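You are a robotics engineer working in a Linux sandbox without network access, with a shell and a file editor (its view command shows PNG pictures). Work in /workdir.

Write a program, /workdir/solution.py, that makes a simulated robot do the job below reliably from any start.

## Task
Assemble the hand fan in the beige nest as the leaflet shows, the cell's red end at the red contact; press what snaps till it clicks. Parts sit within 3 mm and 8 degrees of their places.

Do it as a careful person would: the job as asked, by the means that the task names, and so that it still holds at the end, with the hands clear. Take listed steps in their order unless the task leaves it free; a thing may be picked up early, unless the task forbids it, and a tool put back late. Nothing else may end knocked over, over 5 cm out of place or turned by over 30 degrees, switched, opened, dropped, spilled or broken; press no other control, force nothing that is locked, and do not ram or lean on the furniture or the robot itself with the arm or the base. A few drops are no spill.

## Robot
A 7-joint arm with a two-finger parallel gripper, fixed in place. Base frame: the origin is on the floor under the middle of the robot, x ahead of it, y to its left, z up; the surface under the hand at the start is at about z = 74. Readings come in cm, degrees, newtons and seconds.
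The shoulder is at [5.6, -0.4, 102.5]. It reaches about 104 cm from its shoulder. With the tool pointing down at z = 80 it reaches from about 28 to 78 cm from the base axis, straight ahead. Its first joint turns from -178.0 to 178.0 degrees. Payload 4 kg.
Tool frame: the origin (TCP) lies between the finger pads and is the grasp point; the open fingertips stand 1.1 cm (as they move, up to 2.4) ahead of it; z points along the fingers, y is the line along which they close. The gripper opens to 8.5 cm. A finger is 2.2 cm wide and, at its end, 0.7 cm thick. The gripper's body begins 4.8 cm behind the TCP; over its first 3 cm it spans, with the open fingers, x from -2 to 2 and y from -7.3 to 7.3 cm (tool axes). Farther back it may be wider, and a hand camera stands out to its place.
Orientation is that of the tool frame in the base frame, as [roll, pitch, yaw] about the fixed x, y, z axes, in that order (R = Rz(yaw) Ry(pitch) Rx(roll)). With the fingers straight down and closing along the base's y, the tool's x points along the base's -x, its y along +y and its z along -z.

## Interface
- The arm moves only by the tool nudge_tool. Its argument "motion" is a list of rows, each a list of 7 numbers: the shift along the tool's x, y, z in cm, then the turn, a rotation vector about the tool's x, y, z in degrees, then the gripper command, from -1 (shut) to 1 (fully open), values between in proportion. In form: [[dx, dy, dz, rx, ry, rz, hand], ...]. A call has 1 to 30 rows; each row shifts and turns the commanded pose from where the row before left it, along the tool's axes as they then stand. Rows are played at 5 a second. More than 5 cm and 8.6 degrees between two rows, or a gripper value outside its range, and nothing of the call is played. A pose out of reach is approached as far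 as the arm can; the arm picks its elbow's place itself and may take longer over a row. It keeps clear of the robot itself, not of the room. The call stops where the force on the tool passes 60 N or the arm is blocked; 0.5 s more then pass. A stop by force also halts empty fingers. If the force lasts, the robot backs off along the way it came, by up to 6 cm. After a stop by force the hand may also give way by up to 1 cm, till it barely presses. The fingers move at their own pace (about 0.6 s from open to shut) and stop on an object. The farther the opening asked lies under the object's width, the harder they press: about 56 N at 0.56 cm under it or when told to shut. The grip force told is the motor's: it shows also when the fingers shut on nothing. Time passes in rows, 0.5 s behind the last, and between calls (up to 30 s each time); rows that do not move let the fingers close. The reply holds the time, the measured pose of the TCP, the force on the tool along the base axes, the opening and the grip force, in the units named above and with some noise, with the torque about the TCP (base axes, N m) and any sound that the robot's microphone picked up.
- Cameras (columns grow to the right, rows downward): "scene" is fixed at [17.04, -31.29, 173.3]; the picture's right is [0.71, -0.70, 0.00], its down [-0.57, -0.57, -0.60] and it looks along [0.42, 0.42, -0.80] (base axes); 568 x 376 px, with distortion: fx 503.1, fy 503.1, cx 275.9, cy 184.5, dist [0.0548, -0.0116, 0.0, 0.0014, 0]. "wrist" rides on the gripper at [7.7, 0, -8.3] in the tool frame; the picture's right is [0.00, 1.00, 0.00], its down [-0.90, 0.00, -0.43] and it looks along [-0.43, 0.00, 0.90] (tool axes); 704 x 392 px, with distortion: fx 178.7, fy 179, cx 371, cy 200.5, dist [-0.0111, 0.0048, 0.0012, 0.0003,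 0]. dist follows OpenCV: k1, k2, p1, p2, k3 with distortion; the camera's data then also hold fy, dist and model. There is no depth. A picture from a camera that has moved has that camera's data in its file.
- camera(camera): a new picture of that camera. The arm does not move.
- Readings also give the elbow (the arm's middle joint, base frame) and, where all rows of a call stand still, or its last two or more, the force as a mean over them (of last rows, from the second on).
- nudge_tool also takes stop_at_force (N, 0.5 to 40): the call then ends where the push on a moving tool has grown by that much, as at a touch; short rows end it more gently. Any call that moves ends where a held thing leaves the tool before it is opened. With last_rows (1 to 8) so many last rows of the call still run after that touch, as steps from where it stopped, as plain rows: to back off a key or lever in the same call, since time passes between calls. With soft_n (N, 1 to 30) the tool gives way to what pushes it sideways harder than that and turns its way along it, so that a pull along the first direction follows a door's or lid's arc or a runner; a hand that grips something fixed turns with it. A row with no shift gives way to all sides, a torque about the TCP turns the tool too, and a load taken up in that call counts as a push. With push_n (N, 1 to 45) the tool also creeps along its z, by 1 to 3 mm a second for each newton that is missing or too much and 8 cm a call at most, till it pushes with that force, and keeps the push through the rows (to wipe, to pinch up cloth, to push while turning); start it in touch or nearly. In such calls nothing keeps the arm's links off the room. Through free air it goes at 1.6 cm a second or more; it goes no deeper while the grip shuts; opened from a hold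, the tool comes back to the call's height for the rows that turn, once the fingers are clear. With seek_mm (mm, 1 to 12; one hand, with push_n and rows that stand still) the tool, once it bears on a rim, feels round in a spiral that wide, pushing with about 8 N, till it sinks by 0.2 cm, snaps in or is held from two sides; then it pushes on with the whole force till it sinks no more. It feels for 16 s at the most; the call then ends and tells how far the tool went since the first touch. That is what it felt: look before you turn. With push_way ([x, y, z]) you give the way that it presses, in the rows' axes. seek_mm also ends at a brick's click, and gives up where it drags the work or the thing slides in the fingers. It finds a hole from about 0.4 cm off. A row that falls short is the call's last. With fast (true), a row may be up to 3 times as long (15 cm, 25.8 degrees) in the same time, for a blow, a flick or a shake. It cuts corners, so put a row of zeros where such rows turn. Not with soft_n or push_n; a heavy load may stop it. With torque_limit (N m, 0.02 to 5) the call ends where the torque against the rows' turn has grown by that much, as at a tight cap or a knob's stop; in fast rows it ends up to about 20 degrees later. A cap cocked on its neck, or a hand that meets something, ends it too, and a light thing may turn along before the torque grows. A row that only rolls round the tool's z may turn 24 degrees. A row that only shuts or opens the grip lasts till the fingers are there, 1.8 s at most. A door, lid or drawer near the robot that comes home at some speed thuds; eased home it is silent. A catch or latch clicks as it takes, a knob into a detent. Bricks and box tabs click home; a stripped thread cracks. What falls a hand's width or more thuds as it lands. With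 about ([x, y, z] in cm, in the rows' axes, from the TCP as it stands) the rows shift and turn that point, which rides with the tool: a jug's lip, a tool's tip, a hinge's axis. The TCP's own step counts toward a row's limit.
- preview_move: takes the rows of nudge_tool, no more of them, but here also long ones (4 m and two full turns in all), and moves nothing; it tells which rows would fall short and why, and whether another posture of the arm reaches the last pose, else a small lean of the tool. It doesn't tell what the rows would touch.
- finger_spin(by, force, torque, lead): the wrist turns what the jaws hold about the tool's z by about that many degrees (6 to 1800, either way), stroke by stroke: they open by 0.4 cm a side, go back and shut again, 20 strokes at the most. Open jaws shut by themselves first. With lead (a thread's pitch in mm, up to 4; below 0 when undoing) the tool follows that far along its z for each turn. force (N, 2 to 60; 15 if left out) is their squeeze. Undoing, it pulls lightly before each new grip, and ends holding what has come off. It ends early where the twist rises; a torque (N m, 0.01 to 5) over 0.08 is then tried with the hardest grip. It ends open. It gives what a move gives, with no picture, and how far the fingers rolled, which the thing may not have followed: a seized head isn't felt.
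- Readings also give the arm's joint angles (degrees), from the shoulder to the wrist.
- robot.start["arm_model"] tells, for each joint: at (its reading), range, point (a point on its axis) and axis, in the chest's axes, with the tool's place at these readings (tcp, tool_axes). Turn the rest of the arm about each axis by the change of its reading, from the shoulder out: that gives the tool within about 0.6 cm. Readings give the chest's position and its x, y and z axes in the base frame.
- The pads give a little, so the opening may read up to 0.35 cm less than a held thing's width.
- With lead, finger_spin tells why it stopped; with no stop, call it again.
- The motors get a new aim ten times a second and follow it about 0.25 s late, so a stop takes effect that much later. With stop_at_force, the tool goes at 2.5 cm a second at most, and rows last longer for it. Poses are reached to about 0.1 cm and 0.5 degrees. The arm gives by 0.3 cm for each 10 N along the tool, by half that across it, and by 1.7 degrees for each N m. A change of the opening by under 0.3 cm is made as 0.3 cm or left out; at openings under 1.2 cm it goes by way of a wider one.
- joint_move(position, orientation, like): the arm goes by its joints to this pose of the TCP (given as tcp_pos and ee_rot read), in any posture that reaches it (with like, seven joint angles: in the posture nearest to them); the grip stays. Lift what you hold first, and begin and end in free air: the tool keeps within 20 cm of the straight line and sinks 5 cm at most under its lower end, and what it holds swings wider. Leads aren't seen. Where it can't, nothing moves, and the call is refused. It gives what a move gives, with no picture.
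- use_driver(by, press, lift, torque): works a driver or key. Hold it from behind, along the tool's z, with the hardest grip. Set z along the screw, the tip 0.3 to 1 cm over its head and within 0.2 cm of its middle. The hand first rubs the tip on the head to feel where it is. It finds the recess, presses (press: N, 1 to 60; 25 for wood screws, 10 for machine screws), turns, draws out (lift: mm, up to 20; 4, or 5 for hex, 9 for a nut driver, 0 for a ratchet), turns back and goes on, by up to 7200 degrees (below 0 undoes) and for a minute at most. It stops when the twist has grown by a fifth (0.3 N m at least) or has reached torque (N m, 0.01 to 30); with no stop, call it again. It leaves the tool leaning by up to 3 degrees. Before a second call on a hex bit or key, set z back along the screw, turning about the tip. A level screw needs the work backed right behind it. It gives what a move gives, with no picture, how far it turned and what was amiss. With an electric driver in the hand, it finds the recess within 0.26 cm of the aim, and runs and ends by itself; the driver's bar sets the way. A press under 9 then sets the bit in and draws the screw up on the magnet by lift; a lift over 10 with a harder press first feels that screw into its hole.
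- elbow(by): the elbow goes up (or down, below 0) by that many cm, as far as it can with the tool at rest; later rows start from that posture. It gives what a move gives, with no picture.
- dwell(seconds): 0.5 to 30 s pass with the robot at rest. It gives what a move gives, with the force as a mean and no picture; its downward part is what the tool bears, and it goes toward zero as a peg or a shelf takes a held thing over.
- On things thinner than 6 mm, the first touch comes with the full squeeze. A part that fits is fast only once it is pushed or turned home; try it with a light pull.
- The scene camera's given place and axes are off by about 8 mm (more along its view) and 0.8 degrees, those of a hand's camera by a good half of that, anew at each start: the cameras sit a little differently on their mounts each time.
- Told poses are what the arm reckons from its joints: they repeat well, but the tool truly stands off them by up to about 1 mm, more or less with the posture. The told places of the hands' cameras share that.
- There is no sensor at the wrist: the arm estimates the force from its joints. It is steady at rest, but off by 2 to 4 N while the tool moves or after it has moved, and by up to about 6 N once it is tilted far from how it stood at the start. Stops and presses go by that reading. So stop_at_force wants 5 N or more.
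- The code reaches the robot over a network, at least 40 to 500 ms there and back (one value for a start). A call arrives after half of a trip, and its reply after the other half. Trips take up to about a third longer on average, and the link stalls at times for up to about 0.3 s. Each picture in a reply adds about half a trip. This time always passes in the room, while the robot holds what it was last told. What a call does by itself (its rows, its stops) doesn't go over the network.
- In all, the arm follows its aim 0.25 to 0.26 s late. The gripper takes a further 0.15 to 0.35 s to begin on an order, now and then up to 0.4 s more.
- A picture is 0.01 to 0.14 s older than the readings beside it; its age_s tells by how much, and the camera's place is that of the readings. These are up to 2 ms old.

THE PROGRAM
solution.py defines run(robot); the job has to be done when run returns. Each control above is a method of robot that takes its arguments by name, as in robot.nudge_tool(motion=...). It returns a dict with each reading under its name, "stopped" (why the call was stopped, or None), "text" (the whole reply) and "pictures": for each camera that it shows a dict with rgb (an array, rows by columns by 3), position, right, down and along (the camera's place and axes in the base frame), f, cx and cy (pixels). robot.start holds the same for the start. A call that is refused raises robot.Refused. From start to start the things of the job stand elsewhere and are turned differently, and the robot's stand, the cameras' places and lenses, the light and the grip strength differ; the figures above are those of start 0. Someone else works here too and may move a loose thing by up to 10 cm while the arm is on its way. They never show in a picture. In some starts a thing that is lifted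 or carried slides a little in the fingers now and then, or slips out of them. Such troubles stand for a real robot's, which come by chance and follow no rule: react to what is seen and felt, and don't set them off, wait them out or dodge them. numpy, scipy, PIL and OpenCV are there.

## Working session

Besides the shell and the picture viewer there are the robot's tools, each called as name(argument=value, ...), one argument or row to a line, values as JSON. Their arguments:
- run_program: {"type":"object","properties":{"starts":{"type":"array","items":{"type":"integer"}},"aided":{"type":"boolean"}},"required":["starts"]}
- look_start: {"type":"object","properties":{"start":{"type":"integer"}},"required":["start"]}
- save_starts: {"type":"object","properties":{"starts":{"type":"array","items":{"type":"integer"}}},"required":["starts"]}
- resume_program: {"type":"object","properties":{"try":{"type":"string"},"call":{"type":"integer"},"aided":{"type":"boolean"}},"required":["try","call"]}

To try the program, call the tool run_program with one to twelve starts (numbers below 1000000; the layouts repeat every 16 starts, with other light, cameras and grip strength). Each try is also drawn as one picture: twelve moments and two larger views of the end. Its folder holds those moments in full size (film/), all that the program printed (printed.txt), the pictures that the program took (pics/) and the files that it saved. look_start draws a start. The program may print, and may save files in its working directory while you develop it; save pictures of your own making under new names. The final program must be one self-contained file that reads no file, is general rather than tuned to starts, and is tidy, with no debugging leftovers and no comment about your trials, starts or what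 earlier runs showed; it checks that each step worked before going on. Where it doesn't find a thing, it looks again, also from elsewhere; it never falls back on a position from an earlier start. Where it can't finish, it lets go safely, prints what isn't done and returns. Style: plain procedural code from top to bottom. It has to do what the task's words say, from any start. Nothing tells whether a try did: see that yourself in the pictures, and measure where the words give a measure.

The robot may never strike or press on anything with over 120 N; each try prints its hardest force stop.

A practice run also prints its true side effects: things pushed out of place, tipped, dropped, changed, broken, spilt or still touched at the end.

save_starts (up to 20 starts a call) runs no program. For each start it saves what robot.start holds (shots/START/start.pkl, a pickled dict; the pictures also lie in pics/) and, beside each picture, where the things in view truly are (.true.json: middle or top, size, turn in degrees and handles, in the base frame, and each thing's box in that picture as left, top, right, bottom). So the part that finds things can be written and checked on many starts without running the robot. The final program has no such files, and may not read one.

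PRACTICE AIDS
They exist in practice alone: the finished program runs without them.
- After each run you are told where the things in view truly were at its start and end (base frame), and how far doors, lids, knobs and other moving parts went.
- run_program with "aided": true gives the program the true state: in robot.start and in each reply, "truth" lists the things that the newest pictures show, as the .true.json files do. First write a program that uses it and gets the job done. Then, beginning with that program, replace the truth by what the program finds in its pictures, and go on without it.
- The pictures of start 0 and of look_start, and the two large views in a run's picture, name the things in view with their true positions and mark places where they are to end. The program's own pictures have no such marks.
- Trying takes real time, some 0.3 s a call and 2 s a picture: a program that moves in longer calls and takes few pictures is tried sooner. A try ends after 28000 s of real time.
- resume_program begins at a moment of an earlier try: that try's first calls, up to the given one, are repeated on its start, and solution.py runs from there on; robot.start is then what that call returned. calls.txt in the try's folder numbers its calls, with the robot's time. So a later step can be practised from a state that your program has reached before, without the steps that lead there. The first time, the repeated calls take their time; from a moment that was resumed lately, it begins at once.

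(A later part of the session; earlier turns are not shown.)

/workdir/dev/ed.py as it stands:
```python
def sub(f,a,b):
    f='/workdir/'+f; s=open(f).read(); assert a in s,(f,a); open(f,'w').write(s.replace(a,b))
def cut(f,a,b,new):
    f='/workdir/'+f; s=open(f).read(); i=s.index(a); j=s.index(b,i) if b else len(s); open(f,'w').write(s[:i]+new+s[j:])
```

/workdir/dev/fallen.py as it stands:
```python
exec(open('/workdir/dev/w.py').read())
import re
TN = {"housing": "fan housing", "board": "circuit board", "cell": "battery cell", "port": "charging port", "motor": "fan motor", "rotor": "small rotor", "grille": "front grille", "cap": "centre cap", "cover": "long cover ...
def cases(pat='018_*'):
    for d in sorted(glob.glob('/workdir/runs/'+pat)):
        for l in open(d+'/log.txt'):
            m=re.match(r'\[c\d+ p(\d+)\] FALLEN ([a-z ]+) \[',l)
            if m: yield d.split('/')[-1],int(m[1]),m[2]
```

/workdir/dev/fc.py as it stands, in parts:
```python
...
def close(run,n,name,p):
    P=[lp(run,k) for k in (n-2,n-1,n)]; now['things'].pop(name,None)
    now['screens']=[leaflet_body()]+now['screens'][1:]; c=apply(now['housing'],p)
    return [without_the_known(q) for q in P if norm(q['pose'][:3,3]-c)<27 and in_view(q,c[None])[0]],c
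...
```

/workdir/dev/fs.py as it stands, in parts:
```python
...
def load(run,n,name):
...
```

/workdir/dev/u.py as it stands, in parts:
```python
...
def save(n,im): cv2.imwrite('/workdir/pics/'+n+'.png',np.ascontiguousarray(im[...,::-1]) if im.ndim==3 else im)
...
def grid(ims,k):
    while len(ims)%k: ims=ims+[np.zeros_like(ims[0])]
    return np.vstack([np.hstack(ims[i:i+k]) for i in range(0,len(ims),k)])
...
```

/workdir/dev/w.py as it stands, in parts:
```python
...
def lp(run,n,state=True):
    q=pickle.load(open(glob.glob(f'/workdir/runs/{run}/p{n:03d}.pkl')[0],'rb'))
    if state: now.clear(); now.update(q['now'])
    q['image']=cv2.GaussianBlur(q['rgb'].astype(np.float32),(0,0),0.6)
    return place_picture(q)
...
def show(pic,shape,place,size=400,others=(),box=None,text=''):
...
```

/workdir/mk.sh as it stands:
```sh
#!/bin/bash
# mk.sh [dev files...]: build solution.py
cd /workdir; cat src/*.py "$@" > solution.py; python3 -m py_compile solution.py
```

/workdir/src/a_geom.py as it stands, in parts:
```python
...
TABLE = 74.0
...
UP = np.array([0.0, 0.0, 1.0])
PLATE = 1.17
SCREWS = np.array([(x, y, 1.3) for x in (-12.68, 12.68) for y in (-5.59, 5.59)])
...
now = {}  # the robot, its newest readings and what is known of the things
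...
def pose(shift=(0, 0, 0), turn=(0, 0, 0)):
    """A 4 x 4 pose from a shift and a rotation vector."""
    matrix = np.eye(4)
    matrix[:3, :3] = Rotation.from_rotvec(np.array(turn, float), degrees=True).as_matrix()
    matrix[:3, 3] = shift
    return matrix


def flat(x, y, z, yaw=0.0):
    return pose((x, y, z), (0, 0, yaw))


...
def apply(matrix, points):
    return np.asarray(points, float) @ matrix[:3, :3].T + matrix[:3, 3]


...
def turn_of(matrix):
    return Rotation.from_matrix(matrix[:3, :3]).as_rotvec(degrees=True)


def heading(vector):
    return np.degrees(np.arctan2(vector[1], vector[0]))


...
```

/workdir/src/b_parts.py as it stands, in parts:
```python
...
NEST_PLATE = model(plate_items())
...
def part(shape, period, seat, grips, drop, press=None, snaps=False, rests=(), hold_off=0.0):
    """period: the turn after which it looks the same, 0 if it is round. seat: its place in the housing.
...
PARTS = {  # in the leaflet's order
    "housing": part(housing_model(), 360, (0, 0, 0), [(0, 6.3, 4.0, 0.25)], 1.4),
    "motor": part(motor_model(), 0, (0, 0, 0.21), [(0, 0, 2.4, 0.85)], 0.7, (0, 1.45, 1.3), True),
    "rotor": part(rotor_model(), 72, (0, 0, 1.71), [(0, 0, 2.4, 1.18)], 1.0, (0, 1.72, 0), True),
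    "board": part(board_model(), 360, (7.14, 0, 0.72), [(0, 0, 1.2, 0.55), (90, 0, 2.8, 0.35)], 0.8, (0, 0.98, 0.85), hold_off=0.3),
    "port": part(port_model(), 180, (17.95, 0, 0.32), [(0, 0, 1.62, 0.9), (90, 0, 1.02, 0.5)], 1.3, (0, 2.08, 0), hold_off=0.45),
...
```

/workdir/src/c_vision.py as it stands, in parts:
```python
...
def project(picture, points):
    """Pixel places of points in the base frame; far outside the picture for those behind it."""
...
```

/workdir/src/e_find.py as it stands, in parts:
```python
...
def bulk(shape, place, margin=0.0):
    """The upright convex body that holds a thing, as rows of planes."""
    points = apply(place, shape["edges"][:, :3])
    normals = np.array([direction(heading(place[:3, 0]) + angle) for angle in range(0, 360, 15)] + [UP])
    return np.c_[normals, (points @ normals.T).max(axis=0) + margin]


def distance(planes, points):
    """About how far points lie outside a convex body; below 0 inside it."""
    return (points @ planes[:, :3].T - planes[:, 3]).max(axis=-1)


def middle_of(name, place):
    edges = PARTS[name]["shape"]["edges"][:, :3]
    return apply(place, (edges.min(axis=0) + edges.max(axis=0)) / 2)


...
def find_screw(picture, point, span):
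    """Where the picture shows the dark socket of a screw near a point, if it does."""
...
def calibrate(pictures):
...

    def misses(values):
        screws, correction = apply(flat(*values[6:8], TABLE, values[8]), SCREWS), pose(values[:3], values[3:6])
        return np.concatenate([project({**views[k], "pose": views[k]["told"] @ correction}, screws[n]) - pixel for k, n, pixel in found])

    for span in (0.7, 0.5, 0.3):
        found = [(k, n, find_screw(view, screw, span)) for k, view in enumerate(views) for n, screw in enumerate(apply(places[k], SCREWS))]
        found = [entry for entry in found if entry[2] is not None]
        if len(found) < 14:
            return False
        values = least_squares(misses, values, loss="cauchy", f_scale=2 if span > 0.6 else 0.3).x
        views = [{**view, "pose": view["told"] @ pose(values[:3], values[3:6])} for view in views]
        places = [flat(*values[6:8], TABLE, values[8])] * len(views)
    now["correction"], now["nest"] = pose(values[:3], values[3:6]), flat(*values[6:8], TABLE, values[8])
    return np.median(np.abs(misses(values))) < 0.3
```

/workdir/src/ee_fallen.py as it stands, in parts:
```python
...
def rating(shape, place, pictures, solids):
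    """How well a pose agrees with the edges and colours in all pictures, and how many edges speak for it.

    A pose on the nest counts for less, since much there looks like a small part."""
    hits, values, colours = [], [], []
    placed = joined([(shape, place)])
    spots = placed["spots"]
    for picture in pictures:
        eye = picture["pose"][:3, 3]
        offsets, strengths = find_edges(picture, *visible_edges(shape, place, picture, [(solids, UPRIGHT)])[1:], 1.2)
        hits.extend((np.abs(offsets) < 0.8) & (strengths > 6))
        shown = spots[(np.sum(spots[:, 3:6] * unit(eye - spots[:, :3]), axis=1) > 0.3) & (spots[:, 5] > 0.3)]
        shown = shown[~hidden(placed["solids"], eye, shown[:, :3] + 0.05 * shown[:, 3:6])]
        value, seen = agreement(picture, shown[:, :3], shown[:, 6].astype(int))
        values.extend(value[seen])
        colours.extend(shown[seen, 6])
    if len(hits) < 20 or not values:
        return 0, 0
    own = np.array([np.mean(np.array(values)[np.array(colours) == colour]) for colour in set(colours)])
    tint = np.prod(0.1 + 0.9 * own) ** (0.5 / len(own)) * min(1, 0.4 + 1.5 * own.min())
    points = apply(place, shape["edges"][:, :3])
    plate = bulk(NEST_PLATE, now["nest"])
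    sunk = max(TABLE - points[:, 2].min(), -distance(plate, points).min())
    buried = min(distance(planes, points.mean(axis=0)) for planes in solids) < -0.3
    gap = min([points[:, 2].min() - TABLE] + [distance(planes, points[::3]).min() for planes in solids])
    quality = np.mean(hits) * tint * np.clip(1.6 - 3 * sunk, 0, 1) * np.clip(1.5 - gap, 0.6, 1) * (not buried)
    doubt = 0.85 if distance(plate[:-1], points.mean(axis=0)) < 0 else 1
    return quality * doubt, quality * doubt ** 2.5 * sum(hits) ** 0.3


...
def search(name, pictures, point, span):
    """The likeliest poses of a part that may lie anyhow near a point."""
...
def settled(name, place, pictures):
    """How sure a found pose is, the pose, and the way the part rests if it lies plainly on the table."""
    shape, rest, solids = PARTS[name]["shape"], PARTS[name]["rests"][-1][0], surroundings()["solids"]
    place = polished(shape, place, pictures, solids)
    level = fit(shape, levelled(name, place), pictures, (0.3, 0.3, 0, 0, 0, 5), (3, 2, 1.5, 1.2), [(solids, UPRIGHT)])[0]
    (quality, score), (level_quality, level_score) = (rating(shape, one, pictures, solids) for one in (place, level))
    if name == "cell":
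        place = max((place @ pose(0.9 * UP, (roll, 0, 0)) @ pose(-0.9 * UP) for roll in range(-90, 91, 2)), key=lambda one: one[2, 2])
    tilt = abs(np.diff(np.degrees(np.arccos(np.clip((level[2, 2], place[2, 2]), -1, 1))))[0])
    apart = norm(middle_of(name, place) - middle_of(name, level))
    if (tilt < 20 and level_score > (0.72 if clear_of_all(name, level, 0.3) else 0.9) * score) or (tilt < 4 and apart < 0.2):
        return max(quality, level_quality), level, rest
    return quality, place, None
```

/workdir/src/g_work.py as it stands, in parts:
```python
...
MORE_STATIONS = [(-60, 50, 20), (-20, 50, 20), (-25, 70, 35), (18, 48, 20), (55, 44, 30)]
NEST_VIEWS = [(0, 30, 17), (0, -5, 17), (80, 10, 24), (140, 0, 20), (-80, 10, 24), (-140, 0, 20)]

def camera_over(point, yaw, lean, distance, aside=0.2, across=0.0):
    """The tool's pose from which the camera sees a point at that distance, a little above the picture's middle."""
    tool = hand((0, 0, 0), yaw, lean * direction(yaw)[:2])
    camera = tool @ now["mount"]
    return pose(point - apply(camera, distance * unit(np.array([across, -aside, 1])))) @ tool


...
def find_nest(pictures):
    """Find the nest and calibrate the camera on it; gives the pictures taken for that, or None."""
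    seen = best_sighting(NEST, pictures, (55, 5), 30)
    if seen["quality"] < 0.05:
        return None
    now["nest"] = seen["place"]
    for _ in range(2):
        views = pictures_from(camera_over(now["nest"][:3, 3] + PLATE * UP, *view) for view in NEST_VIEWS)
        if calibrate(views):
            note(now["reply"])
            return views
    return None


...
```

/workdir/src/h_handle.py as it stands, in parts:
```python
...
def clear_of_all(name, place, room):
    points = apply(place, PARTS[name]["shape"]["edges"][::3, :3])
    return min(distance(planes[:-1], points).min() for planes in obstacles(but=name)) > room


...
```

run_program(
  starts=[85,90,82,35,88,83,86,42],
  aided=true,
)

```text
start 85: the program ran to its end; ended at 92 s after 46 calls; force stops 0; side effects: none; picture: runs/036_start85/film.png
truly, at the start (base frame, cm): fan housing middle [64.7, 42.0, 75.5], turned -89.0 degrees; circuit board middle [58.4, -31.8, 74.9], turned 39.0 degrees; red contact middle [71.5, -3.5, 74.9], turned -59.0 degrees; black contact middle [72.6, -16.0, 74.9], turned 1.0 degrees; battery cell middle [63.9, -10.4, 74.9], turned -165.0 degrees; charging port middle [81.8, -17.0, 75.0], turned -49.0 degrees; fan motor middle [49.6, 10.1, 75.2], turned -80.0 degrees; small rotor middle [49.5, 39.7, 74.8], turned 156.0 degrees; front grille middle [81.1, 49.1, 75.0], turned 129.0 degrees; centre cap middle [73.9, 23.7, 74.6], turned 69.0 degrees; long cover middle [51.6, -13.3, 74.8], turned 70.0 degrees; speed knob middle [43.6, -21.7, 74.7], turned -15.0 degrees; power key middle [45.8, 1.3, 74.6], turned -88.0 degrees
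truly, at the end (base frame, cm): fan housing middle [64.7, 42.0, 75.5], turned -89.0 degrees; circuit board middle [58.4, -31.8, 74.9], turned 39.0 degrees; red contact middle [71.5, -3.5, 74.9], turned -59.0 degrees; black contact middle [72.6, -16.0, 74.9], turned 1.0 degrees; battery cell middle [63.9, -10.4, 74.9], turned -165.0 degrees; charging port middle [81.8, -17.0, 75.0], turned -49.0 degrees; fan motor middle [49.6, 10.1, 75.2], turned -80.0 degrees; small rotor middle [49.5, 39.7, 74.8], turned 156.0 degrees; front grille middle [81.1, 49.1, 75.0], turned 129.0 degrees; centre cap middle [73.9, 23.7, 74.6], turned 69.0 degrees; long cover middle [51.6, -13.3, 74.8], turned 70.0 degrees; speed knob middle [43.6, -21.7, 74.7], turned -15.0 degrees; power key middle [45.8, 1.3, 74.6], turned -88.0 degrees; leaflet middle [91.8, 8.3, 87.3], turned -92.0 degrees

start 90: the program ran to its end; ended at 90 s after 47 calls; force stops 0; side effects: none; picture: runs/036_start90/film.png
truly, at the start (base frame, cm): fan housing middle [43.4, 28.6, 75.5], turned 84.0 degrees; circuit board middle [70.1, -34.7, 74.9], turned 172.0 degrees; red contact middle [71.8, -12.2, 74.9], turned -45.0 degrees; black contact middle [62.7, -11.5, 74.9], turned -148.0 degrees; battery cell middle [59.2, -41.9, 74.9], turned 95.0 degrees; charging port middle [40.4, -20.5, 75.0], turned 41.0 degrees; fan motor middle [63.3, -30.6, 75.2], turned 73.0 degrees; small rotor middle [56.0, 13.4, 74.8], turned -80.0 degrees; front grille middle [87.7, 15.6, 75.0], turned -82.0 degrees; centre cap middle [71.0, 16.4, 74.6], turned -31.0 degrees; long cover middle [43.1, -38.1, 74.8], turned -67.0 degrees; speed knob middle [68.5, -28.2, 74.7], turned -115.0 degrees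; power key middle [67.6, -3.1, 74.6], turned 12.0 degrees; leaflet middle [85.2, -13.3, 87.3], turned -93.0 degrees
truly, at the end (base frame, cm): fan housing middle [43.4, 28.6, 75.5], turned 84.0 degrees; circuit board middle [70.1, -34.7, 74.9], turned 172.0 degrees; red contact middle [71.8, -12.2, 74.9], turned -45.0 degrees; black contact middle [62.7, -11.5, 74.9], turned -148.0 degrees; battery cell middle [59.2, -41.9, 74.9], turned 95.0 degrees; charging port middle [40.4, -20.5, 75.0], turned 41.0 degrees; fan motor middle [63.3, -30.6, 75.2], turned 73.0 degrees; small rotor middle [56.0, 13.4, 74.8], turned -80.0 degrees; front grille middle [87.7, 15.6, 75.0], turned -82.0 degrees; centre cap middle [71.0, 16.4, 74.6], turned -31.0 degrees; long cover middle [43.1, -38.1, 74.8], turned -67.0 degrees; speed knob middle [68.5, -28.2, 74.7], turned -115.0 degrees; power key middle [67.6, -3.1, 74.6], turned 12.0 degrees; leaflet middle [85.2, -13.3, 87.3], turned -93.0 degrees

start 82: the program ran to its end; ended at 102 s after 49 calls; force stops 0; side effects: none; picture: runs/036_start82/film.png
truly, at the start (base frame, cm): fan housing middle [48.5, 37.8, 75.5], turned -129.0 degrees; circuit board middle [66.4, -41.6, 74.9], turned -132.0 degrees; red contact middle [71.1, 2.4, 74.9], turned -5.0 degrees; black contact middle [56.9, -14.6, 74.9], turned -35.0 degrees; battery cell middle [64.8, -15.2, 74.9], turned 119.0 degrees; charging port middle [62.2, -35.1, 75.0], turned 147.0 degrees; fan motor middle [66.5, 5.8, 75.2], turned -58.0 degrees; small rotor middle [69.4, 21.7, 74.8], turned -102.0 degrees; front grille middle [82.0, 37.2, 75.0], turned -52.0 degrees; centre cap middle [56.5, 21.2, 74.6], turned 45.0 degrees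; long cover middle [47.8, -29.2, 74.8], turned -80.0 degrees; speed knob middle [71.6, -1.8, 74.7], turned -159.0 degrees; power key middle [58.6, -45.7, 74.6], turned -75.0 degrees
truly, at the end (base frame, cm): fan housing middle [48.5, 37.8, 75.5], turned -129.0 degrees; circuit board middle [66.4, -41.6, 74.9], turned -132.0 degrees; red contact middle [71.1, 2.4, 74.9], turned -5.0 degrees; black contact middle [56.9, -14.6, 74.9], turned -35.0 degrees; battery cell middle [64.8, -15.2, 74.9], turned 119.0 degrees; charging port middle [62.2, -35.1, 75.0], turned 147.0 degrees; fan motor middle [66.5, 5.8, 75.2], turned -58.0 degrees; small rotor middle [69.4, 21.7, 74.8], turned -102.0 degrees; front grille middle [82.0, 37.2, 75.0], turned -52.0 degrees; centre cap middle [56.5, 21.2, 74.6], turned 45.0 degrees; long cover middle [47.8, -29.2, 74.8], turned -80.0 degrees; speed knob middle [71.6, -1.8, 74.7], turned -159.0 degrees; power key middle [58.6, -45.7, 74.6], turned -75.0 degrees; leaflet middle [87.1, 0.5, 87.3], turned -90.0 degrees

start 35: the program ran to its end; ended at 103 s after 49 calls; force stops 0; side effects: none; picture: runs/036_start35/film.png
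truly, at the start (base frame, cm): fan housing middle [49.4, 53.2, 75.5], turned 63.0 degrees; circuit board middle [69.0, 12.5, 74.9], turned 2.0 degrees; red contact middle [56.0, -5.4, 74.9], turned 7.0 degrees; black contact middle [67.5, 2.3, 74.9], turned 72.0 degrees; battery cell middle [51.5, -18.3, 74.9], turned -139.0 degrees; charging port middle [57.9, -24.9, 75.0], turned 66.0 degrees; fan motor middle [44.1, 20.2, 75.2], turned -38.0 degrees; small rotor middle [62.4, 29.4, 74.8], turned -32.0 degrees; front grille middle [71.1, 55.3, 75.0], turned 48.0 degrees; centre cap middle [65.6, -2.7, 74.6], turned -173.0 degrees; long cover middle [70.2, -20.8, 74.8], turned 102.0 degrees; speed knob middle [63.9, -32.1, 74.7], turned 1.0 degrees; power key middle [45.9, -17.7, 74.6], turned 29.0 degrees
truly, at the end (base frame, cm): fan housing middle [49.4, 53.2, 75.5], turned 63.0 degrees; circuit board middle [69.0, 12.5, 74.9], turned 2.0 degrees; red contact middle [56.0, -5.4, 74.9], turned 7.0 degrees; black contact middle [67.5, 2.3, 74.9], turned 72.0 degrees; battery cell middle [51.5, -18.3, 74.9], turned -139.0 degrees; charging port middle [57.9, -24.9, 75.0], turned 66.0 degrees; fan motor middle [44.1, 20.2, 75.2], turned -38.0 degrees; small rotor middle [62.4, 29.4, 74.8], turned -32.0 degrees; front grille middle [71.1, 55.3, 75.0], turned 48.0 degrees; centre cap middle [65.6, -2.7, 74.6], turned -173.0 degrees; long cover middle [70.2, -20.8, 74.8], turned 102.0 degrees; speed knob middle [63.9, -32.1, 74.7], turned 1.0 degrees; power key middle [45.9, -17.7, 74.6], turned 29.0 degrees; leaflet middle [86.7, 11.7, 87.3], turned -89.0 degrees

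start 88: the program ran to its end; ended at 105 s after 45 calls; force stops 0; side effects: none; picture: runs/036_start88/film.png
truly, at the start (base frame, cm): fan housing middle [61.2, 39.6, 75.5], turned 97.0 degrees; circuit board middle [40.6, -7.0, 74.9], turned 176.0 degrees; red contact middle [75.5, -1.1, 74.9], turned -176.0 degrees; black contact middle [77.0, -5.9, 74.9], turned -80.0 degrees; battery cell middle [71.5, -24.9, 74.9], turned 103.0 degrees; charging port middle [70.4, -16.0, 75.0], turned -53.0 degrees; fan motor middle [48.4, 0.1, 75.2], turned -71.0 degrees; small rotor middle [87.2, 33.5, 74.8], turned 42.0 degrees; front grille middle [76.1, 51.0, 75.0], turned 162.0 degrees; centre cap middle [53.9, -7.9, 74.6], turned 72.0 degrees; long cover middle [50.9, -23.9, 74.8], turned -142.0 degrees; speed knob middle [66.1, -21.7, 74.7], turned -143.0 degrees; power key middle [81.7, -28.6, 74.6], turned 109.0 degrees
truly, at the end (base frame, cm): fan housing middle [61.2, 39.6, 75.5], turned 97.0 degrees; circuit board middle [40.6, -7.0, 74.9], turned 176.0 degrees; red contact middle [75.5, -1.1, 74.9], turned -176.0 degrees; black contact middle [77.0, -5.9, 74.9], turned -80.0 degrees; battery cell middle [71.5, -24.9, 74.9], turned 103.0 degrees; charging port middle [70.4, -16.0, 75.0], turned -53.0 degrees; fan motor middle [48.4, 0.1, 75.2], turned -71.0 degrees; small rotor middle [87.2, 33.5, 74.8], turned 42.0 degrees; front grille middle [76.1, 51.0, 75.0], turned 162.0 degrees; centre cap middle [53.9, -7.9, 74.6], turned 72.0 degrees; long cover middle [50.9, -23.9, 74.8], turned -142.0 degrees; speed knob middle [66.1, -21.7, 74.7], turned -143.0 degrees; power key middle [81.7, -28.6, 74.6], turned 109.0 degrees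; leaflet middle [95.9, -1.7, 87.3], turned -94.0 degrees

start 83: the program ran to its end; ended at 99 s after 45 calls; force stops 0; side effects: none; picture: runs/036_start83/film.png
truly, at the start (base frame, cm): fan housing middle [49.4, 53.2, 75.5], turned 63.0 degrees; circuit board middle [69.0, 12.5, 74.9], turned 2.0 degrees; red contact middle [56.0, -5.4, 74.9], turned 7.0 degrees; black contact middle [67.5, 2.3, 74.9], turned 72.0 degrees; battery cell middle [51.5, -18.3, 74.9], turned -139.0 degrees; charging port middle [57.9, -24.9, 75.0], turned 66.0 degrees; fan motor middle [44.1, 20.2, 75.2], turned -38.0 degrees; small rotor middle [62.4, 29.4, 74.8], turned -32.0 degrees; front grille middle [71.1, 55.3, 75.0], turned 48.0 degrees; centre cap middle [65.6, -2.7, 74.6], turned -173.0 degrees; long cover middle [70.2, -20.8, 74.8], turned 102.0 degrees; speed knob middle [63.9, -32.1, 74.7], turned 1.0 degrees; power key middle [45.9, -17.7, 74.6], turned 29.0 degrees
truly, at the end (base frame, cm): fan housing middle [49.4, 53.2, 75.5], turned 63.0 degrees; circuit board middle [69.0, 12.5, 74.9], turned 2.0 degrees; red contact middle [56.0, -5.4, 74.9], turned 7.0 degrees; battery cell middle [51.5, -18.3, 74.9], turned -139.0 degrees; charging port middle [57.9, -24.9, 75.0], turned 66.0 degrees; fan motor middle [44.1, 20.2, 75.2], turned -38.0 degrees; small rotor middle [62.4, 29.4, 74.8], turned -32.0 degrees; front grille middle [71.1, 55.3, 75.0], turned 48.0 degrees; centre cap middle [65.6, -2.7, 74.6], turned -173.0 degrees; long cover middle [70.2, -20.8, 74.8], turned 102.0 degrees; speed knob middle [63.9, -32.1, 74.7], turned 1.0 degrees; power key middle [45.9, -17.7, 74.6], turned 29.0 degrees; leaflet middle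 [86.7, 11.7, 87.3], turned -89.0 degrees

start 86: the program ran to its end; ended at 99 s after 49 calls; force stops 0; side effects: none; picture: runs/036_start86/film.png
truly, at the start (base frame, cm): fan housing middle [37.7, 24.4, 75.5], turned 128.0 degrees; circuit board middle [44.0, -36.0, 74.9], turned 112.0 degrees; red contact middle [62.9, -9.6, 74.9], turned 88.0 degrees; black contact middle [65.3, -5.3, 74.9], turned 113.0 degrees; battery cell middle [71.5, -17.9, 74.9], turned -21.0 degrees; charging port middle [51.1, -23.0, 75.0], turned -38.0 degrees; fan motor middle [60.4, 39.5, 75.2], turned 38.0 degrees; small rotor middle [63.1, 24.7, 74.8], turned 43.0 degrees; front grille middle [71.0, 52.9, 75.0], turned -19.0 degrees; centre cap middle [53.3, -12.5, 74.6], turned -85.0 degrees; long cover middle [41.3, -3.1, 74.8], turned -60.0 degrees; speed knob middle [43.7, -13.8, 74.7], turned -25.0 degrees; power key middle [41.0, -24.4, 74.6], turned 107.0 degrees; leaflet middle [86.7, 6.0, 87.3], turned -90.0 degrees
truly, at the end (base frame, cm): fan housing middle [37.7, 24.4, 75.5], turned 128.0 degrees; circuit board middle [44.0, -36.0, 74.9], turned 112.0 degrees; red contact middle [62.9, -9.6, 74.9], turned 88.0 degrees; black contact middle [65.3, -5.3, 74.9], turned 113.0 degrees; battery cell middle [71.5, -17.9, 74.9], turned -21.0 degrees; charging port middle [51.1, -23.0, 75.0], turned -38.0 degrees; fan motor middle [60.4, 39.5, 75.2], turned 38.0 degrees; small rotor middle [63.1, 24.7, 74.8], turned 43.0 degrees; front grille middle [71.0, 52.9, 75.0], turned -19.0 degrees; centre cap middle [53.3, -12.5, 74.6], turned -85.0 degrees; long cover middle [41.3, -3.1, 74.8], turned -60.0 degrees; speed knob middle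 [43.7, -13.8, 74.7], turned -25.0 degrees; power key middle [41.0, -24.4, 74.6], turned 107.0 degrees; leaflet middle [86.7, 6.0, 87.3], turned -90.0 degrees

start 42: the program ran to its end; ended at 99 s after 46 calls; force stops 0; side effects: none; picture: runs/036_start42/film.png
truly, at the start (base frame, cm): fan housing middle [43.4, 28.6, 75.5], turned 84.0 degrees; circuit board middle [70.1, -34.7, 74.9], turned 172.0 degrees; red contact middle [71.8, -12.2, 74.9], turned -45.0 degrees; black contact middle [62.7, -11.5, 74.9], turned -148.0 degrees; battery cell middle [59.2, -41.9, 74.9], turned 95.0 degrees; charging port middle [40.4, -20.5, 75.0], turned 41.0 degrees; fan motor middle [63.3, -30.6, 75.2], turned 73.0 degrees; small rotor middle [56.0, 13.4, 74.8], turned -80.0 degrees; front grille middle [87.7, 15.6, 75.0], turned -82.0 degrees; centre cap middle [71.0, 16.4, 74.6], turned -31.0 degrees; long cover middle [43.1, -38.1, 74.8], turned -67.0 degrees; speed knob middle [68.5, -28.2, 74.7], turned -115.0 degrees; power key middle [67.6, -3.1, 74.6], turned 12.0 degrees; leaflet middle [85.2, -13.3, 87.3], turned -93.0 degrees
truly, at the end (base frame, cm): fan housing middle [43.4, 28.6, 75.5], turned 84.0 degrees; circuit board middle [70.1, -34.7, 74.9], turned 172.0 degrees; red contact middle [71.8, -12.2, 74.9], turned -45.0 degrees; black contact middle [62.7, -11.5, 74.9], turned -148.0 degrees; battery cell middle [59.2, -41.9, 74.9], turned 95.0 degrees; charging port middle [40.4, -20.5, 75.0], turned 41.0 degrees; fan motor middle [63.3, -30.6, 75.2], turned 73.0 degrees; small rotor middle [56.0, 13.4, 74.8], turned -80.0 degrees; front grille middle [87.7, 15.6, 75.0], turned -82.0 degrees; centre cap middle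 [71.0, 16.4, 74.6], turned -31.0 degrees; long cover middle [43.1, -38.1, 74.8], turned -67.0 degrees; speed knob middle [68.5, -28.2, 74.7], turned -115.0 degrees; power key middle [67.6, -3.1, 74.6], turned 12.0 degrees; leaflet middle [85.2, -13.3, 87.3], turned -93.0 degrees
```

```bash
cd /workdir && cat > dev/cal2.py <<'E'
exec(open('/workdir/dev/w.py').read())
import itertools
D=[]
for d in sorted(glob.glob('/workdir/runs/036_*')):
    r=d.split('/')[-1]; P=[lp(r,n) for n in range(8,21)]
    nest=now['nest']; x0=np.r_[now['correction'][:3,3],turn_of(now['correction']),nest[:2,3],heading(nest[:3,0])]
    found=[(k,n,find_screw(v,s,0.5)) for k,v in enumerate(P) for n,s in enumerate(apply(nest,SCREWS))]
    found=[f for f in found if f[2] is not None]
    for v in P: v.pop('image'); v.pop('rgb'); v.pop('now'); v.pop('clear')
    D.append((r,P,found,x0,now['mount']))
    print(r,[sum(f[0]==k for f in found) for k in range(13)],round(x0[8],2))
pickle.dump(D,open('/workdir/dev/cal2.pkl','wb'))
E
python3 dev/cal2.py
cat > dev/cal3.py <<'E'
exec(open('/workdir/dev/w.py').read())
D=pickle.load(open('/workdir/dev/cal2.pkl','rb'))
def solve(P,found,x0,ks,prior=0,show=False,fs=0.3):
    F=[f for f in found if f[0] in ks]
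    def misses(v):
        s,c=apply(flat(*v[6:8],TABLE,v[8]),SCREWS),pose(v[:3],v[3:6])
        return np.concatenate([project({**P[k],'pose':P[k]['told']@c},s[n])-px for k,n,px in F]+[prior*v[3:6]])
    v=least_squares(misses,x0,loss='cauchy',f_scale=fs).x
    if show:
        m=misses(v)[:-3].reshape(-1,2)
        print([tuple(np.mean([m[i] for i,f in enumerate(F) if f[0]==k],axis=0).round(1).tolist()) for k in ks if any(f[0]==k for f in F)])
    return v
if __name__=='__main__':
  for ks,pr,fs in (([0,1,2,3,4,5],0,.3),([0,1,2,3,4,5],1,.3),(list(range(13)),0,.3),(list(range(13)),0,1),([0,1,2,3,4,5,6,7],0,.3),([0,1,2,3,4,5,9,10],0,.3),([0,1,2,3,4,5,6,7,9,10],0,.3),([0,1,2,3,4,5,6,7,9,10],0,1),([0,1,2,4,6,7,9,10],0,.3)):
    print(ks,pr,fs,np.array([solve(P,f,x0,ks,pr,fs=fs)[8]+90 for r,P,f,x0,m in D]).round(2))
  for r,P,f,x0,m in D: solve(P,f,x0,list(range(13)),show=True)
E
python3 dev/cal3.py
```

```text
036_start35 [4, 4, 4, 3, 4, 3, 2, 2, 2, 2, 2, 2, 2] -89.33
036_start42 [4, 4, 4, 3, 4, 3, 2, 2, 2, 2, 2, 2, 2] -90.34
036_start82 [4, 4, 3, 2, 4, 2, 2, 2, 2, 2, 2, 2, 2] -89.04
036_start83 [4, 4, 4, 3, 4, 3, 2, 2, 2, 2, 2, 2, 2] -89.8
036_start85 [4, 4, 4, 3, 3, 3, 2, 2, 2, 2, 2, 2, 2] -91.41
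036_start86 [4, 4, 4, 3, 4, 3, 2, 2, 4, 2, 2, 2, 2] -90.02
036_start88 [4, 4, 4, 3, 4, 3, 2, 2, 2, 2, 2, 2, 2] -90.27
036_start90 [4, 4, 3, 4, 4, 3, 2, 2, 4, 2, 2, 2, 2] -89.22
[0, 1, 2, 3, 4, 5] 0 0.3 [ 0.68 -0.35  0.05  0.19 -1.06 -0.49 -0.28  2.65]
[0, 1, 2, 3, 4, 5] 1 0.3 [ 0.5  -0.28  0.26  0.11 -0.42  0.08 -0.22 -0.36]
[0, 1, 2, 3, 4, 5, 6, 7, 8, 9, 10, 11, 12] 0 0.3 [-0.05 -0.13 -0.11 -0.06 -0.02 -0.   -0.12  0.04]
[0, 1, 2, 3, 4, 5, 6, 7, 8, 9, 10, 11, 12] 0 1 [-0.02 -0.13 -0.12 -0.08 -0.04 -0.01 -0.12  0.07]
[0, 1, 2, 3, 4, 5, 6, 7] 0 0.3 [ 0.16 -0.08  0.28  0.02 -0.1   0.06 -0.15  0.19]
[0, 1, 2, 3, 4, 5, 9, 10] 0 0.3 [ 0.09 -0.14  0.15 -0.05 -0.02 -0.03 -0.1   0.3 ]
[0, 1, 2, 3, 4, 5, 6, 7, 9, 10] 0 0.3 [-0.   -0.12 -0.11 -0.04 -0.04  0.   -0.1   0.19]
[0, 1, 2, 3, 4, 5, 6, 7, 9, 10] 0 1 [ 0.01 -0.12 -0.12 -0.05 -0.08  0.01 -0.12  0.21]
[0, 1, 2, 4, 6, 7, 9, 10] 0 0.3 [-0.02 -0.12 -0.11 -0.04 -0.04  0.01 -0.1   0.16]
[(0.3, -0.2), (-0.5, -0.3), (-0.1, 0.1), (-0.3, -0.3), (0.0, 0.0), (-0.2, -0.2), (0.1, -0.1), (0.2, -0.4), (0.1, 0.3), (0.6, -0.4), (-0.0, -0.1), (-0.1, 0.3), (0.0, -0.0)]
[(-0.4, -0.0), (0.0, -0.0), (0.1, -0.0), (-0.0, 0.0), (0.1, 0.0), (0.1, -0.1), (-0.0, 0.7), (-0.3, -0.0), (0.1, 0.1), (0.2, -0.0), (-0.0, -0.0), (-0.0, 0.2), (0.0, -0.2)]
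[(-3.3, 2.2), (-1.5, 1.0), (-2.9, 0.1), (-1.0, 1.4), (-0.7, 0.1), (-3.3, 5.7), (0.1, 0.0), (0.0, -0.2), (0.2, 0.4), (0.2, -0.0), (-0.4, -0.2), (-0.0, -0.1), (-0.1, -0.2)]
[(0.2, 0.1), (0.6, -0.1), (-0.0, -0.1), (-0.0, 0.3), (0.0, 0.2), (0.1, 0.2), (-0.0, 0.0), (-0.2, -0.1), (-0.1, 0.0), (0.1, -0.1), (-0.0, -0.1), (-0.3, -0.0), (0.0, -0.1)]
[(-1.4, 0.1), (0.1, 0.2), (0.0, 0.1), (0.2, 0.2), (-0.3, -0.3), (-0.3, -0.0), (-0.1, -0.2), (0.1, -0.6), (0.1, 0.1), (0.3, -0.0), (-0.3, 0.0), (0.2, 0.2), (-0.1, -0.4)]
[(-7.0, 5.2), (-6.9, 1.5), (0.0, 3.8), (-4.2, 2.3), (-2.4, 6.3), (-3.9, 0.8), (0.2, 0.0), (-0.1, 0.1), (-0.1, -0.1), (0.3, 0.0), (-0.1, -0.0), (-0.1, 0.1), (0.1, -0.2)]
[(-0.3, -0.4), (-0.0, -0.0), (-0.1, 0.1), (-0.0, 0.1), (0.1, -0.0), (0.2, 0.2), (-0.1, 0.5), (-0.1, 0.1), (0.1, 0.1), (-0.0, -0.1), (0.3, 0.1), (0.0, -0.0), (0.1, 0.0)]
[(-1.6, 5.5), (2.2, 6.5), (2.6, 8.4), (-4.6, 7.3), (-0.8, 6.4), (3.5, 3.6), (0.1, 0.1), (-0.4, -0.1), (-0.1, -0.2), (0.3, 0.0), (0.1, -0.2), (-0.1, -0.2), (-0.1, 0.0)]
```

```bash
cd /workdir && sed -i 's/^    nest=now\[.nest.\]; x0/    P=[place_picture(p) for p in P]\n&/' dev/cal2.py && python3 dev/cal2.py >/dev/null && python3 - <<'E'
s=open('dev/cal3.py').read()
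s=s.replace("([0,1,2,4,6,7,9,10],0,.3))","([0,1,2,4,6,7,9,10],0,.3),([0,1,2,3,4,5,6,7,11,12],0,.3),([0,1,2,3,4,5,6,7,9,10],.7,.3))")
open('dev/cal3.py','w').write(s)
E
python3 dev/cal3.py
```

```text
[0, 1, 2, 3, 4, 5] 0 0.3 [ 0.66 -0.36  0.96  0.2  -1.07 -0.02 -0.27  0.81]
[0, 1, 2, 3, 4, 5] 1 0.3 [ 0.55 -0.29  0.9   0.14 -0.46 -0.09 -0.21  0.7 ]
[0, 1, 2, 3, 4, 5, 6, 7, 8, 9, 10, 11, 12] 0 0.3 [-0.06 -0.13 -0.09 -0.06 -0.02  0.   -0.12  0.05]
[0, 1, 2, 3, 4, 5, 6, 7, 8, 9, 10, 11, 12] 0 1 [-0.01 -0.13 -0.06 -0.06 -0.04  0.   -0.12  0.08]
[0, 1, 2, 3, 4, 5, 6, 7] 0 0.3 [-0.03 -0.09 -0.01  0.01 -0.1   0.09 -0.15  0.23]
[0, 1, 2, 3, 4, 5, 9, 10] 0 0.3 [ 0.14 -0.14 -0.12 -0.05 -0.02 -0.02 -0.1   0.04]
[0, 1, 2, 3, 4, 5, 6, 7, 9, 10] 0 0.3 [-0.03 -0.12 -0.1  -0.04 -0.04  0.02 -0.1   0.09]
[0, 1, 2, 3, 4, 5, 6, 7, 9, 10] 0 1 [ 0.02 -0.12 -0.06 -0.04 -0.08  0.02 -0.12  0.11]
[0, 1, 2, 4, 6, 7, 9, 10] 0 0.3 [-0.02 -0.12 -0.1  -0.04 -0.04  0.01 -0.1   0.08]
[0, 1, 2, 3, 4, 5, 6, 7, 11, 12] 0 0.3 [-0.07 -0.13 -0.05 -0.05 -0.03  0.03 -0.15  0.11]
[0, 1, 2, 3, 4, 5, 6, 7, 9, 10] 0.7 0.3 [-0.04 -0.12 -0.1  -0.05 -0.04  0.02 -0.1   0.08]
[(0.8, 0.1), (-0.1, 0.1), (-0.1, 0.1), (-0.1, -0.1), (0.1, -0.1), (-0.1, 0.0), (0.1, -0.1), (0.2, -0.4), (0.0, 0.1), (0.5, -0.4), (-0.1, -0.1), (-0.2, 0.4), (-0.1, -0.0)]
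[(-0.4, -0.0), (0.0, -0.0), (0.1, -0.0), (-0.0, 0.0), (0.1, 0.0), (0.1, -0.1), (-0.0, 0.6), (-0.3, -0.0), (0.1, 0.2), (0.2, -0.0), (-0.0, -0.0), (-0.0, 0.2), (0.0, -0.2)]
[(1.1, 0.3), (-0.2, -0.1), (0.2, -0.1), (0.1, 0.2), (0.2, -0.0), (-0.1, -0.1), (0.0, 0.0), (-0.1, -0.2), (-0.0, 0.4), (0.1, 0.1), (-0.5, -0.1), (-0.0, -0.0), (-0.1, -0.1)]
[(0.3, 0.1), (-0.0, -0.1), (-0.0, -0.2), (-0.1, 0.0), (0.1, 0.2), (-0.0, 0.0), (0.0, 0.0), (-0.1, -0.1), (-0.1, 0.1), (0.1, -0.0), (-0.0, -0.1), (-0.3, 0.0), (0.1, -0.1)]
[(-1.4, 0.1), (0.0, 0.2), (0.1, 0.1), (0.2, 0.2), (-0.3, -0.3), (-0.3, -0.2), (-0.1, -0.2), (0.1, -0.6), (0.2, 0.1), (0.3, 0.0), (-0.3, 0.1), (0.2, 0.2), (-0.1, -0.4)]
[(0.1, -0.3), (0.1, 0.0), (0.2, -0.2), (-0.1, 0.0), (-0.1, 0.1), (0.1, 0.1), (0.2, 0.1), (-0.2, 0.1), (-0.1, -0.1), (0.4, 0.1), (-0.1, 0.0), (-0.0, 0.1), (0.1, -0.1)]
[(-0.3, -0.4), (-0.0, -0.0), (-0.1, 0.1), (-0.0, 0.1), (0.1, -0.0), (0.2, 0.2), (-0.1, 0.5), (-0.1, 0.1), (0.1, 0.1), (-0.0, -0.1), (0.3, 0.1), (0.0, -0.0), (0.1, 0.0)]
[(1.1, 0.5), (-0.1, 0.1), (0.2, 0.1), (0.2, -0.2), (-0.1, 0.0), (-0.0, 0.3), (0.0, 0.1), (-0.3, -0.2), (-0.1, -0.1), (0.3, 0.0), (0.1, -0.2), (-0.1, -0.2), (-0.0, -0.0)]
```

```bash
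cd /workdir && python3 - <<'E'
exec(open('dev/ed.py').read())
sub('src/g_work.py','''NEST_VIEWS = [(0, 30, 17), (0, -5, 17), (80, 10, 24), (140, 0, 20), (-80, 10, 24), (-140, 0, 20)]''',
'''NEST_VIEWS = [(0, 0, 30, 17), (0, 0, -5, 17), (13, 0, 0, 18), (-13, 0, 0, 18), (-10, 90, 0, 17), (10, 90, 0, 17),
              (0, 80, 10, 24), (0, 140, 0, 20), (0, -80, 10, 24), (0, -140, 0, 20)]  # along the nest, yaw, lean, distance''')
sub('src/g_work.py','''camera_over(now["nest"][:3, 3] + PLATE * UP, *view) for view in NEST_VIEWS''','''camera_over(apply(now["nest"], (along, 0, PLATE)), *view) for along, *view in NEST_VIEWS''')
sub('src/e_find.py','if len(found) < 14:','if len(found) < 20:')
E
cat > /tmp/a.py <<'E'
exec(open('/workdir/dev/fc.py').read().split("if __name__")[0])
ims=[]
for n,p in ((25,(12.5,-17.1,-0.2)),(105,(-53.9,12.3,0.3)),(235,(-11.4,-4.4,-0.1))):
    C,c=close('035_start88',n,'motor',p)
    f=search('motor',C,c,1.0)[0]; q,pl,r=settled('motor',f,C)
    print(n,q,middle_of('motor',pl),pl[:3,2],C[-1]['truth']['fan motor'],now['table'])
    ims+=[show(x,PARTS['motor']['shape'],pl,300) for x in C]
save('t',grid(ims,3))
E
python3 /tmp/a.py
```

```text
25 0.5112929274646887 [46.482  0.574 74.984] [ 0.397  0.9   -0.179] {'name': 'fan motor', 'centre': [46.8, 0.8, 75.2], 'size': [2.4, 2.4, 2.3], 'yaw': -30.0, 'tilt': 87, 'foot_top_z': [73.5, 76.9], 'call': 70} [[  0.      1.      0.     66.419]
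 [ -1.      0.      0.    -28.14 ]
 [  0.     -1.      0.     54.581]]
105 0.528927661016358 [80.213 66.499 75.551] [0.007 0.965 0.261] {'name': 'fan motor', 'centre': [46.8, 0.8, 75.2], 'size': [2.4, 2.4, 2.3], 'yaw': -30.0, 'tilt': 87, 'foot_top_z': [73.5, 76.9], 'call': 231} [[  0.      1.      0.     66.419]
 [ -1.      0.      0.    -28.14 ]
 [  0.     -1.      0.     54.581]]
235 0.4360669413270145 [59.572 24.349 75.031] [-0.392  0.917 -0.073] {'name': 'fan motor', 'centre': [59.8, 24.5, 75.2], 'size': [2.4, 2.4, 2.3], 'yaw': 21.0, 'tilt': 90, 'foot_top_z': [73.6, 76.8], 'call': 508} [[  0.      1.      0.     66.419]
 [ -1.      0.      0.    -28.14 ]
 [  0.     -1.      0.     54.581]]
```

View /workdir/pics/t.png

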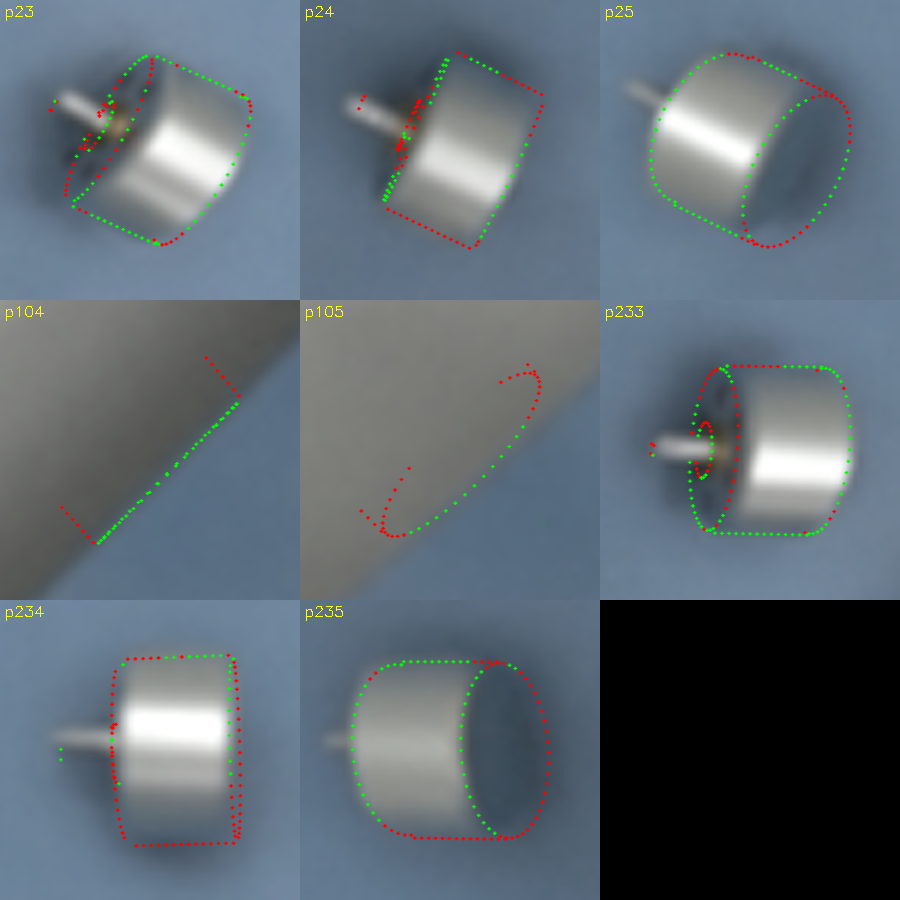

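```bash
cd /workdir && python3 - <<'E'
exec(open('dev/ed.py').read())
sub('src/ee_fallen.py','''    buried = min(distance(planes, points.mean(axis=0)) for planes in solids) < -0.3
''','''    buried = min(distance(planes, points.mean(axis=0)) for planes in solids) < -0.3 or distance(now["table"][:1], points.mean(axis=0)) > -1
''')
sub('src/ee_fallen.py','''    """How sure a found pose is, the pose, and the way the part rests if it lies plainly on the table."""''',
'''    """How sure a found pose is, the pose, and the way the part rests if it lies plainly on the table.

    A finding in the open counts for more, since nothing else there can be taken for the part."""''')
sub('src/ee_fallen.py','''    if (tilt < 20 and level_score''','''    trust = 1.25 if clear_of_all(name, place, 1) else 1
    if (tilt < 20 and level_score''')
sub('src/ee_fallen.py','''        return max(quality, level_quality), level, rest
    return quality, place, None''','''        return trust * max(quality, level_quality), level, rest
    return trust * quality, place, None''')
E
grep -n "def distance" -A6 src/*.py | cut -d- -f3-; cat dev/q.py | head -30; ./mk.sh dev/hooks.py
```

```text
src/e_find.py:106:def distance(planes, points):
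    """About how far points lie outside a convex body; below 0 inside it."""
    return (points @ planes[:, :3].T - planes[:, 3]).max(axis=-1)


def middle_of(name, place):
    edges = PARTS[name]["shape"]["edges"][:, :3]
"""q.py NNN...: quality of true and false findings"""
import sys,glob,re
S={}
for b in sys.argv[1:]:
  for d in sorted(glob.glob(f'/workdir/runs/{b}_*')):
    seen=set()
    for l in open(d+'/log.txt'):
        if d.endswith('023_start56') and 'FAILED red' in l: break
        m=re.search(r'look near ([a-z ]+) ([\d.]+) \w+ at \[([^\]]*)\].*TRUE d ([\d.]+) tilt \d+( \(old\))?',l)
        if not m: continue
        p=[float(x) for x in m[3].split()]; key=(m[1],round(p[0]/2),round(p[1]/2))
        if key in seen: continue
        seen.add(key); on=-7<p[0]<21 and abs(p[1])<6.8
        S.setdefault(m[1],([],[]))[float(m[4])>1].append(f"{float(m[2])*100:.0f}"+'*'*on)
for k,(t,f) in S.items(): print(f'{k[:6]:6} true',*sorted(t),'| false',*sorted(f,key=lambda s:-int(s.strip('*')))[:8])
```

```bash
cd /workdir && python3 - <<'E'
exec(open('dev/ed.py').read())
sub('src/ee_fallen.py','''    buried = min(distance(planes, points.mean(axis=0)) for planes in solids) < -0.3 or distance(now["table"][:1], points.mean(axis=0)) > -1
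''','''    buried = min(distance(planes, centre) for planes in solids) < -0.3 or distance(now["screens"][-1], centre) < 1
''')
sub('src/ee_fallen.py','''    plate = bulk(NEST_PLATE, now["nest"])
''','''    centre, plate = points.mean(axis=0), bulk(NEST_PLATE, now["nest"])
''')
sub('src/ee_fallen.py','distance(plate[:-1], points.mean(axis=0))','distance(plate[:-1], centre)')
E
./mk.sh dev/hooks.py; python3 /tmp/a.py | cut -c1-80
```

```text
25 0.6391161593308609 [46.482  0.574 74.984] [ 0.397  0.9   -0.179] {'name': 'fa
 [ -1.      0.      0.    -28.14 ]
 [  0.     -1.      0.     54.581]]
105 0.09867012497081418 [77.397 64.304 74.953] [-0.01  -0.963 -0.271] {'name': '
 [ -1.      0.      0.    -28.14 ]
 [  0.     -1.      0.     54.581]]
235 0.5450836766587681 [59.572 24.349 75.031] [-0.392  0.917 -0.073] {'name': 'f
 [ -1.      0.      0.    -28.14 ]
 [  0.     -1.      0.     54.581]]
```

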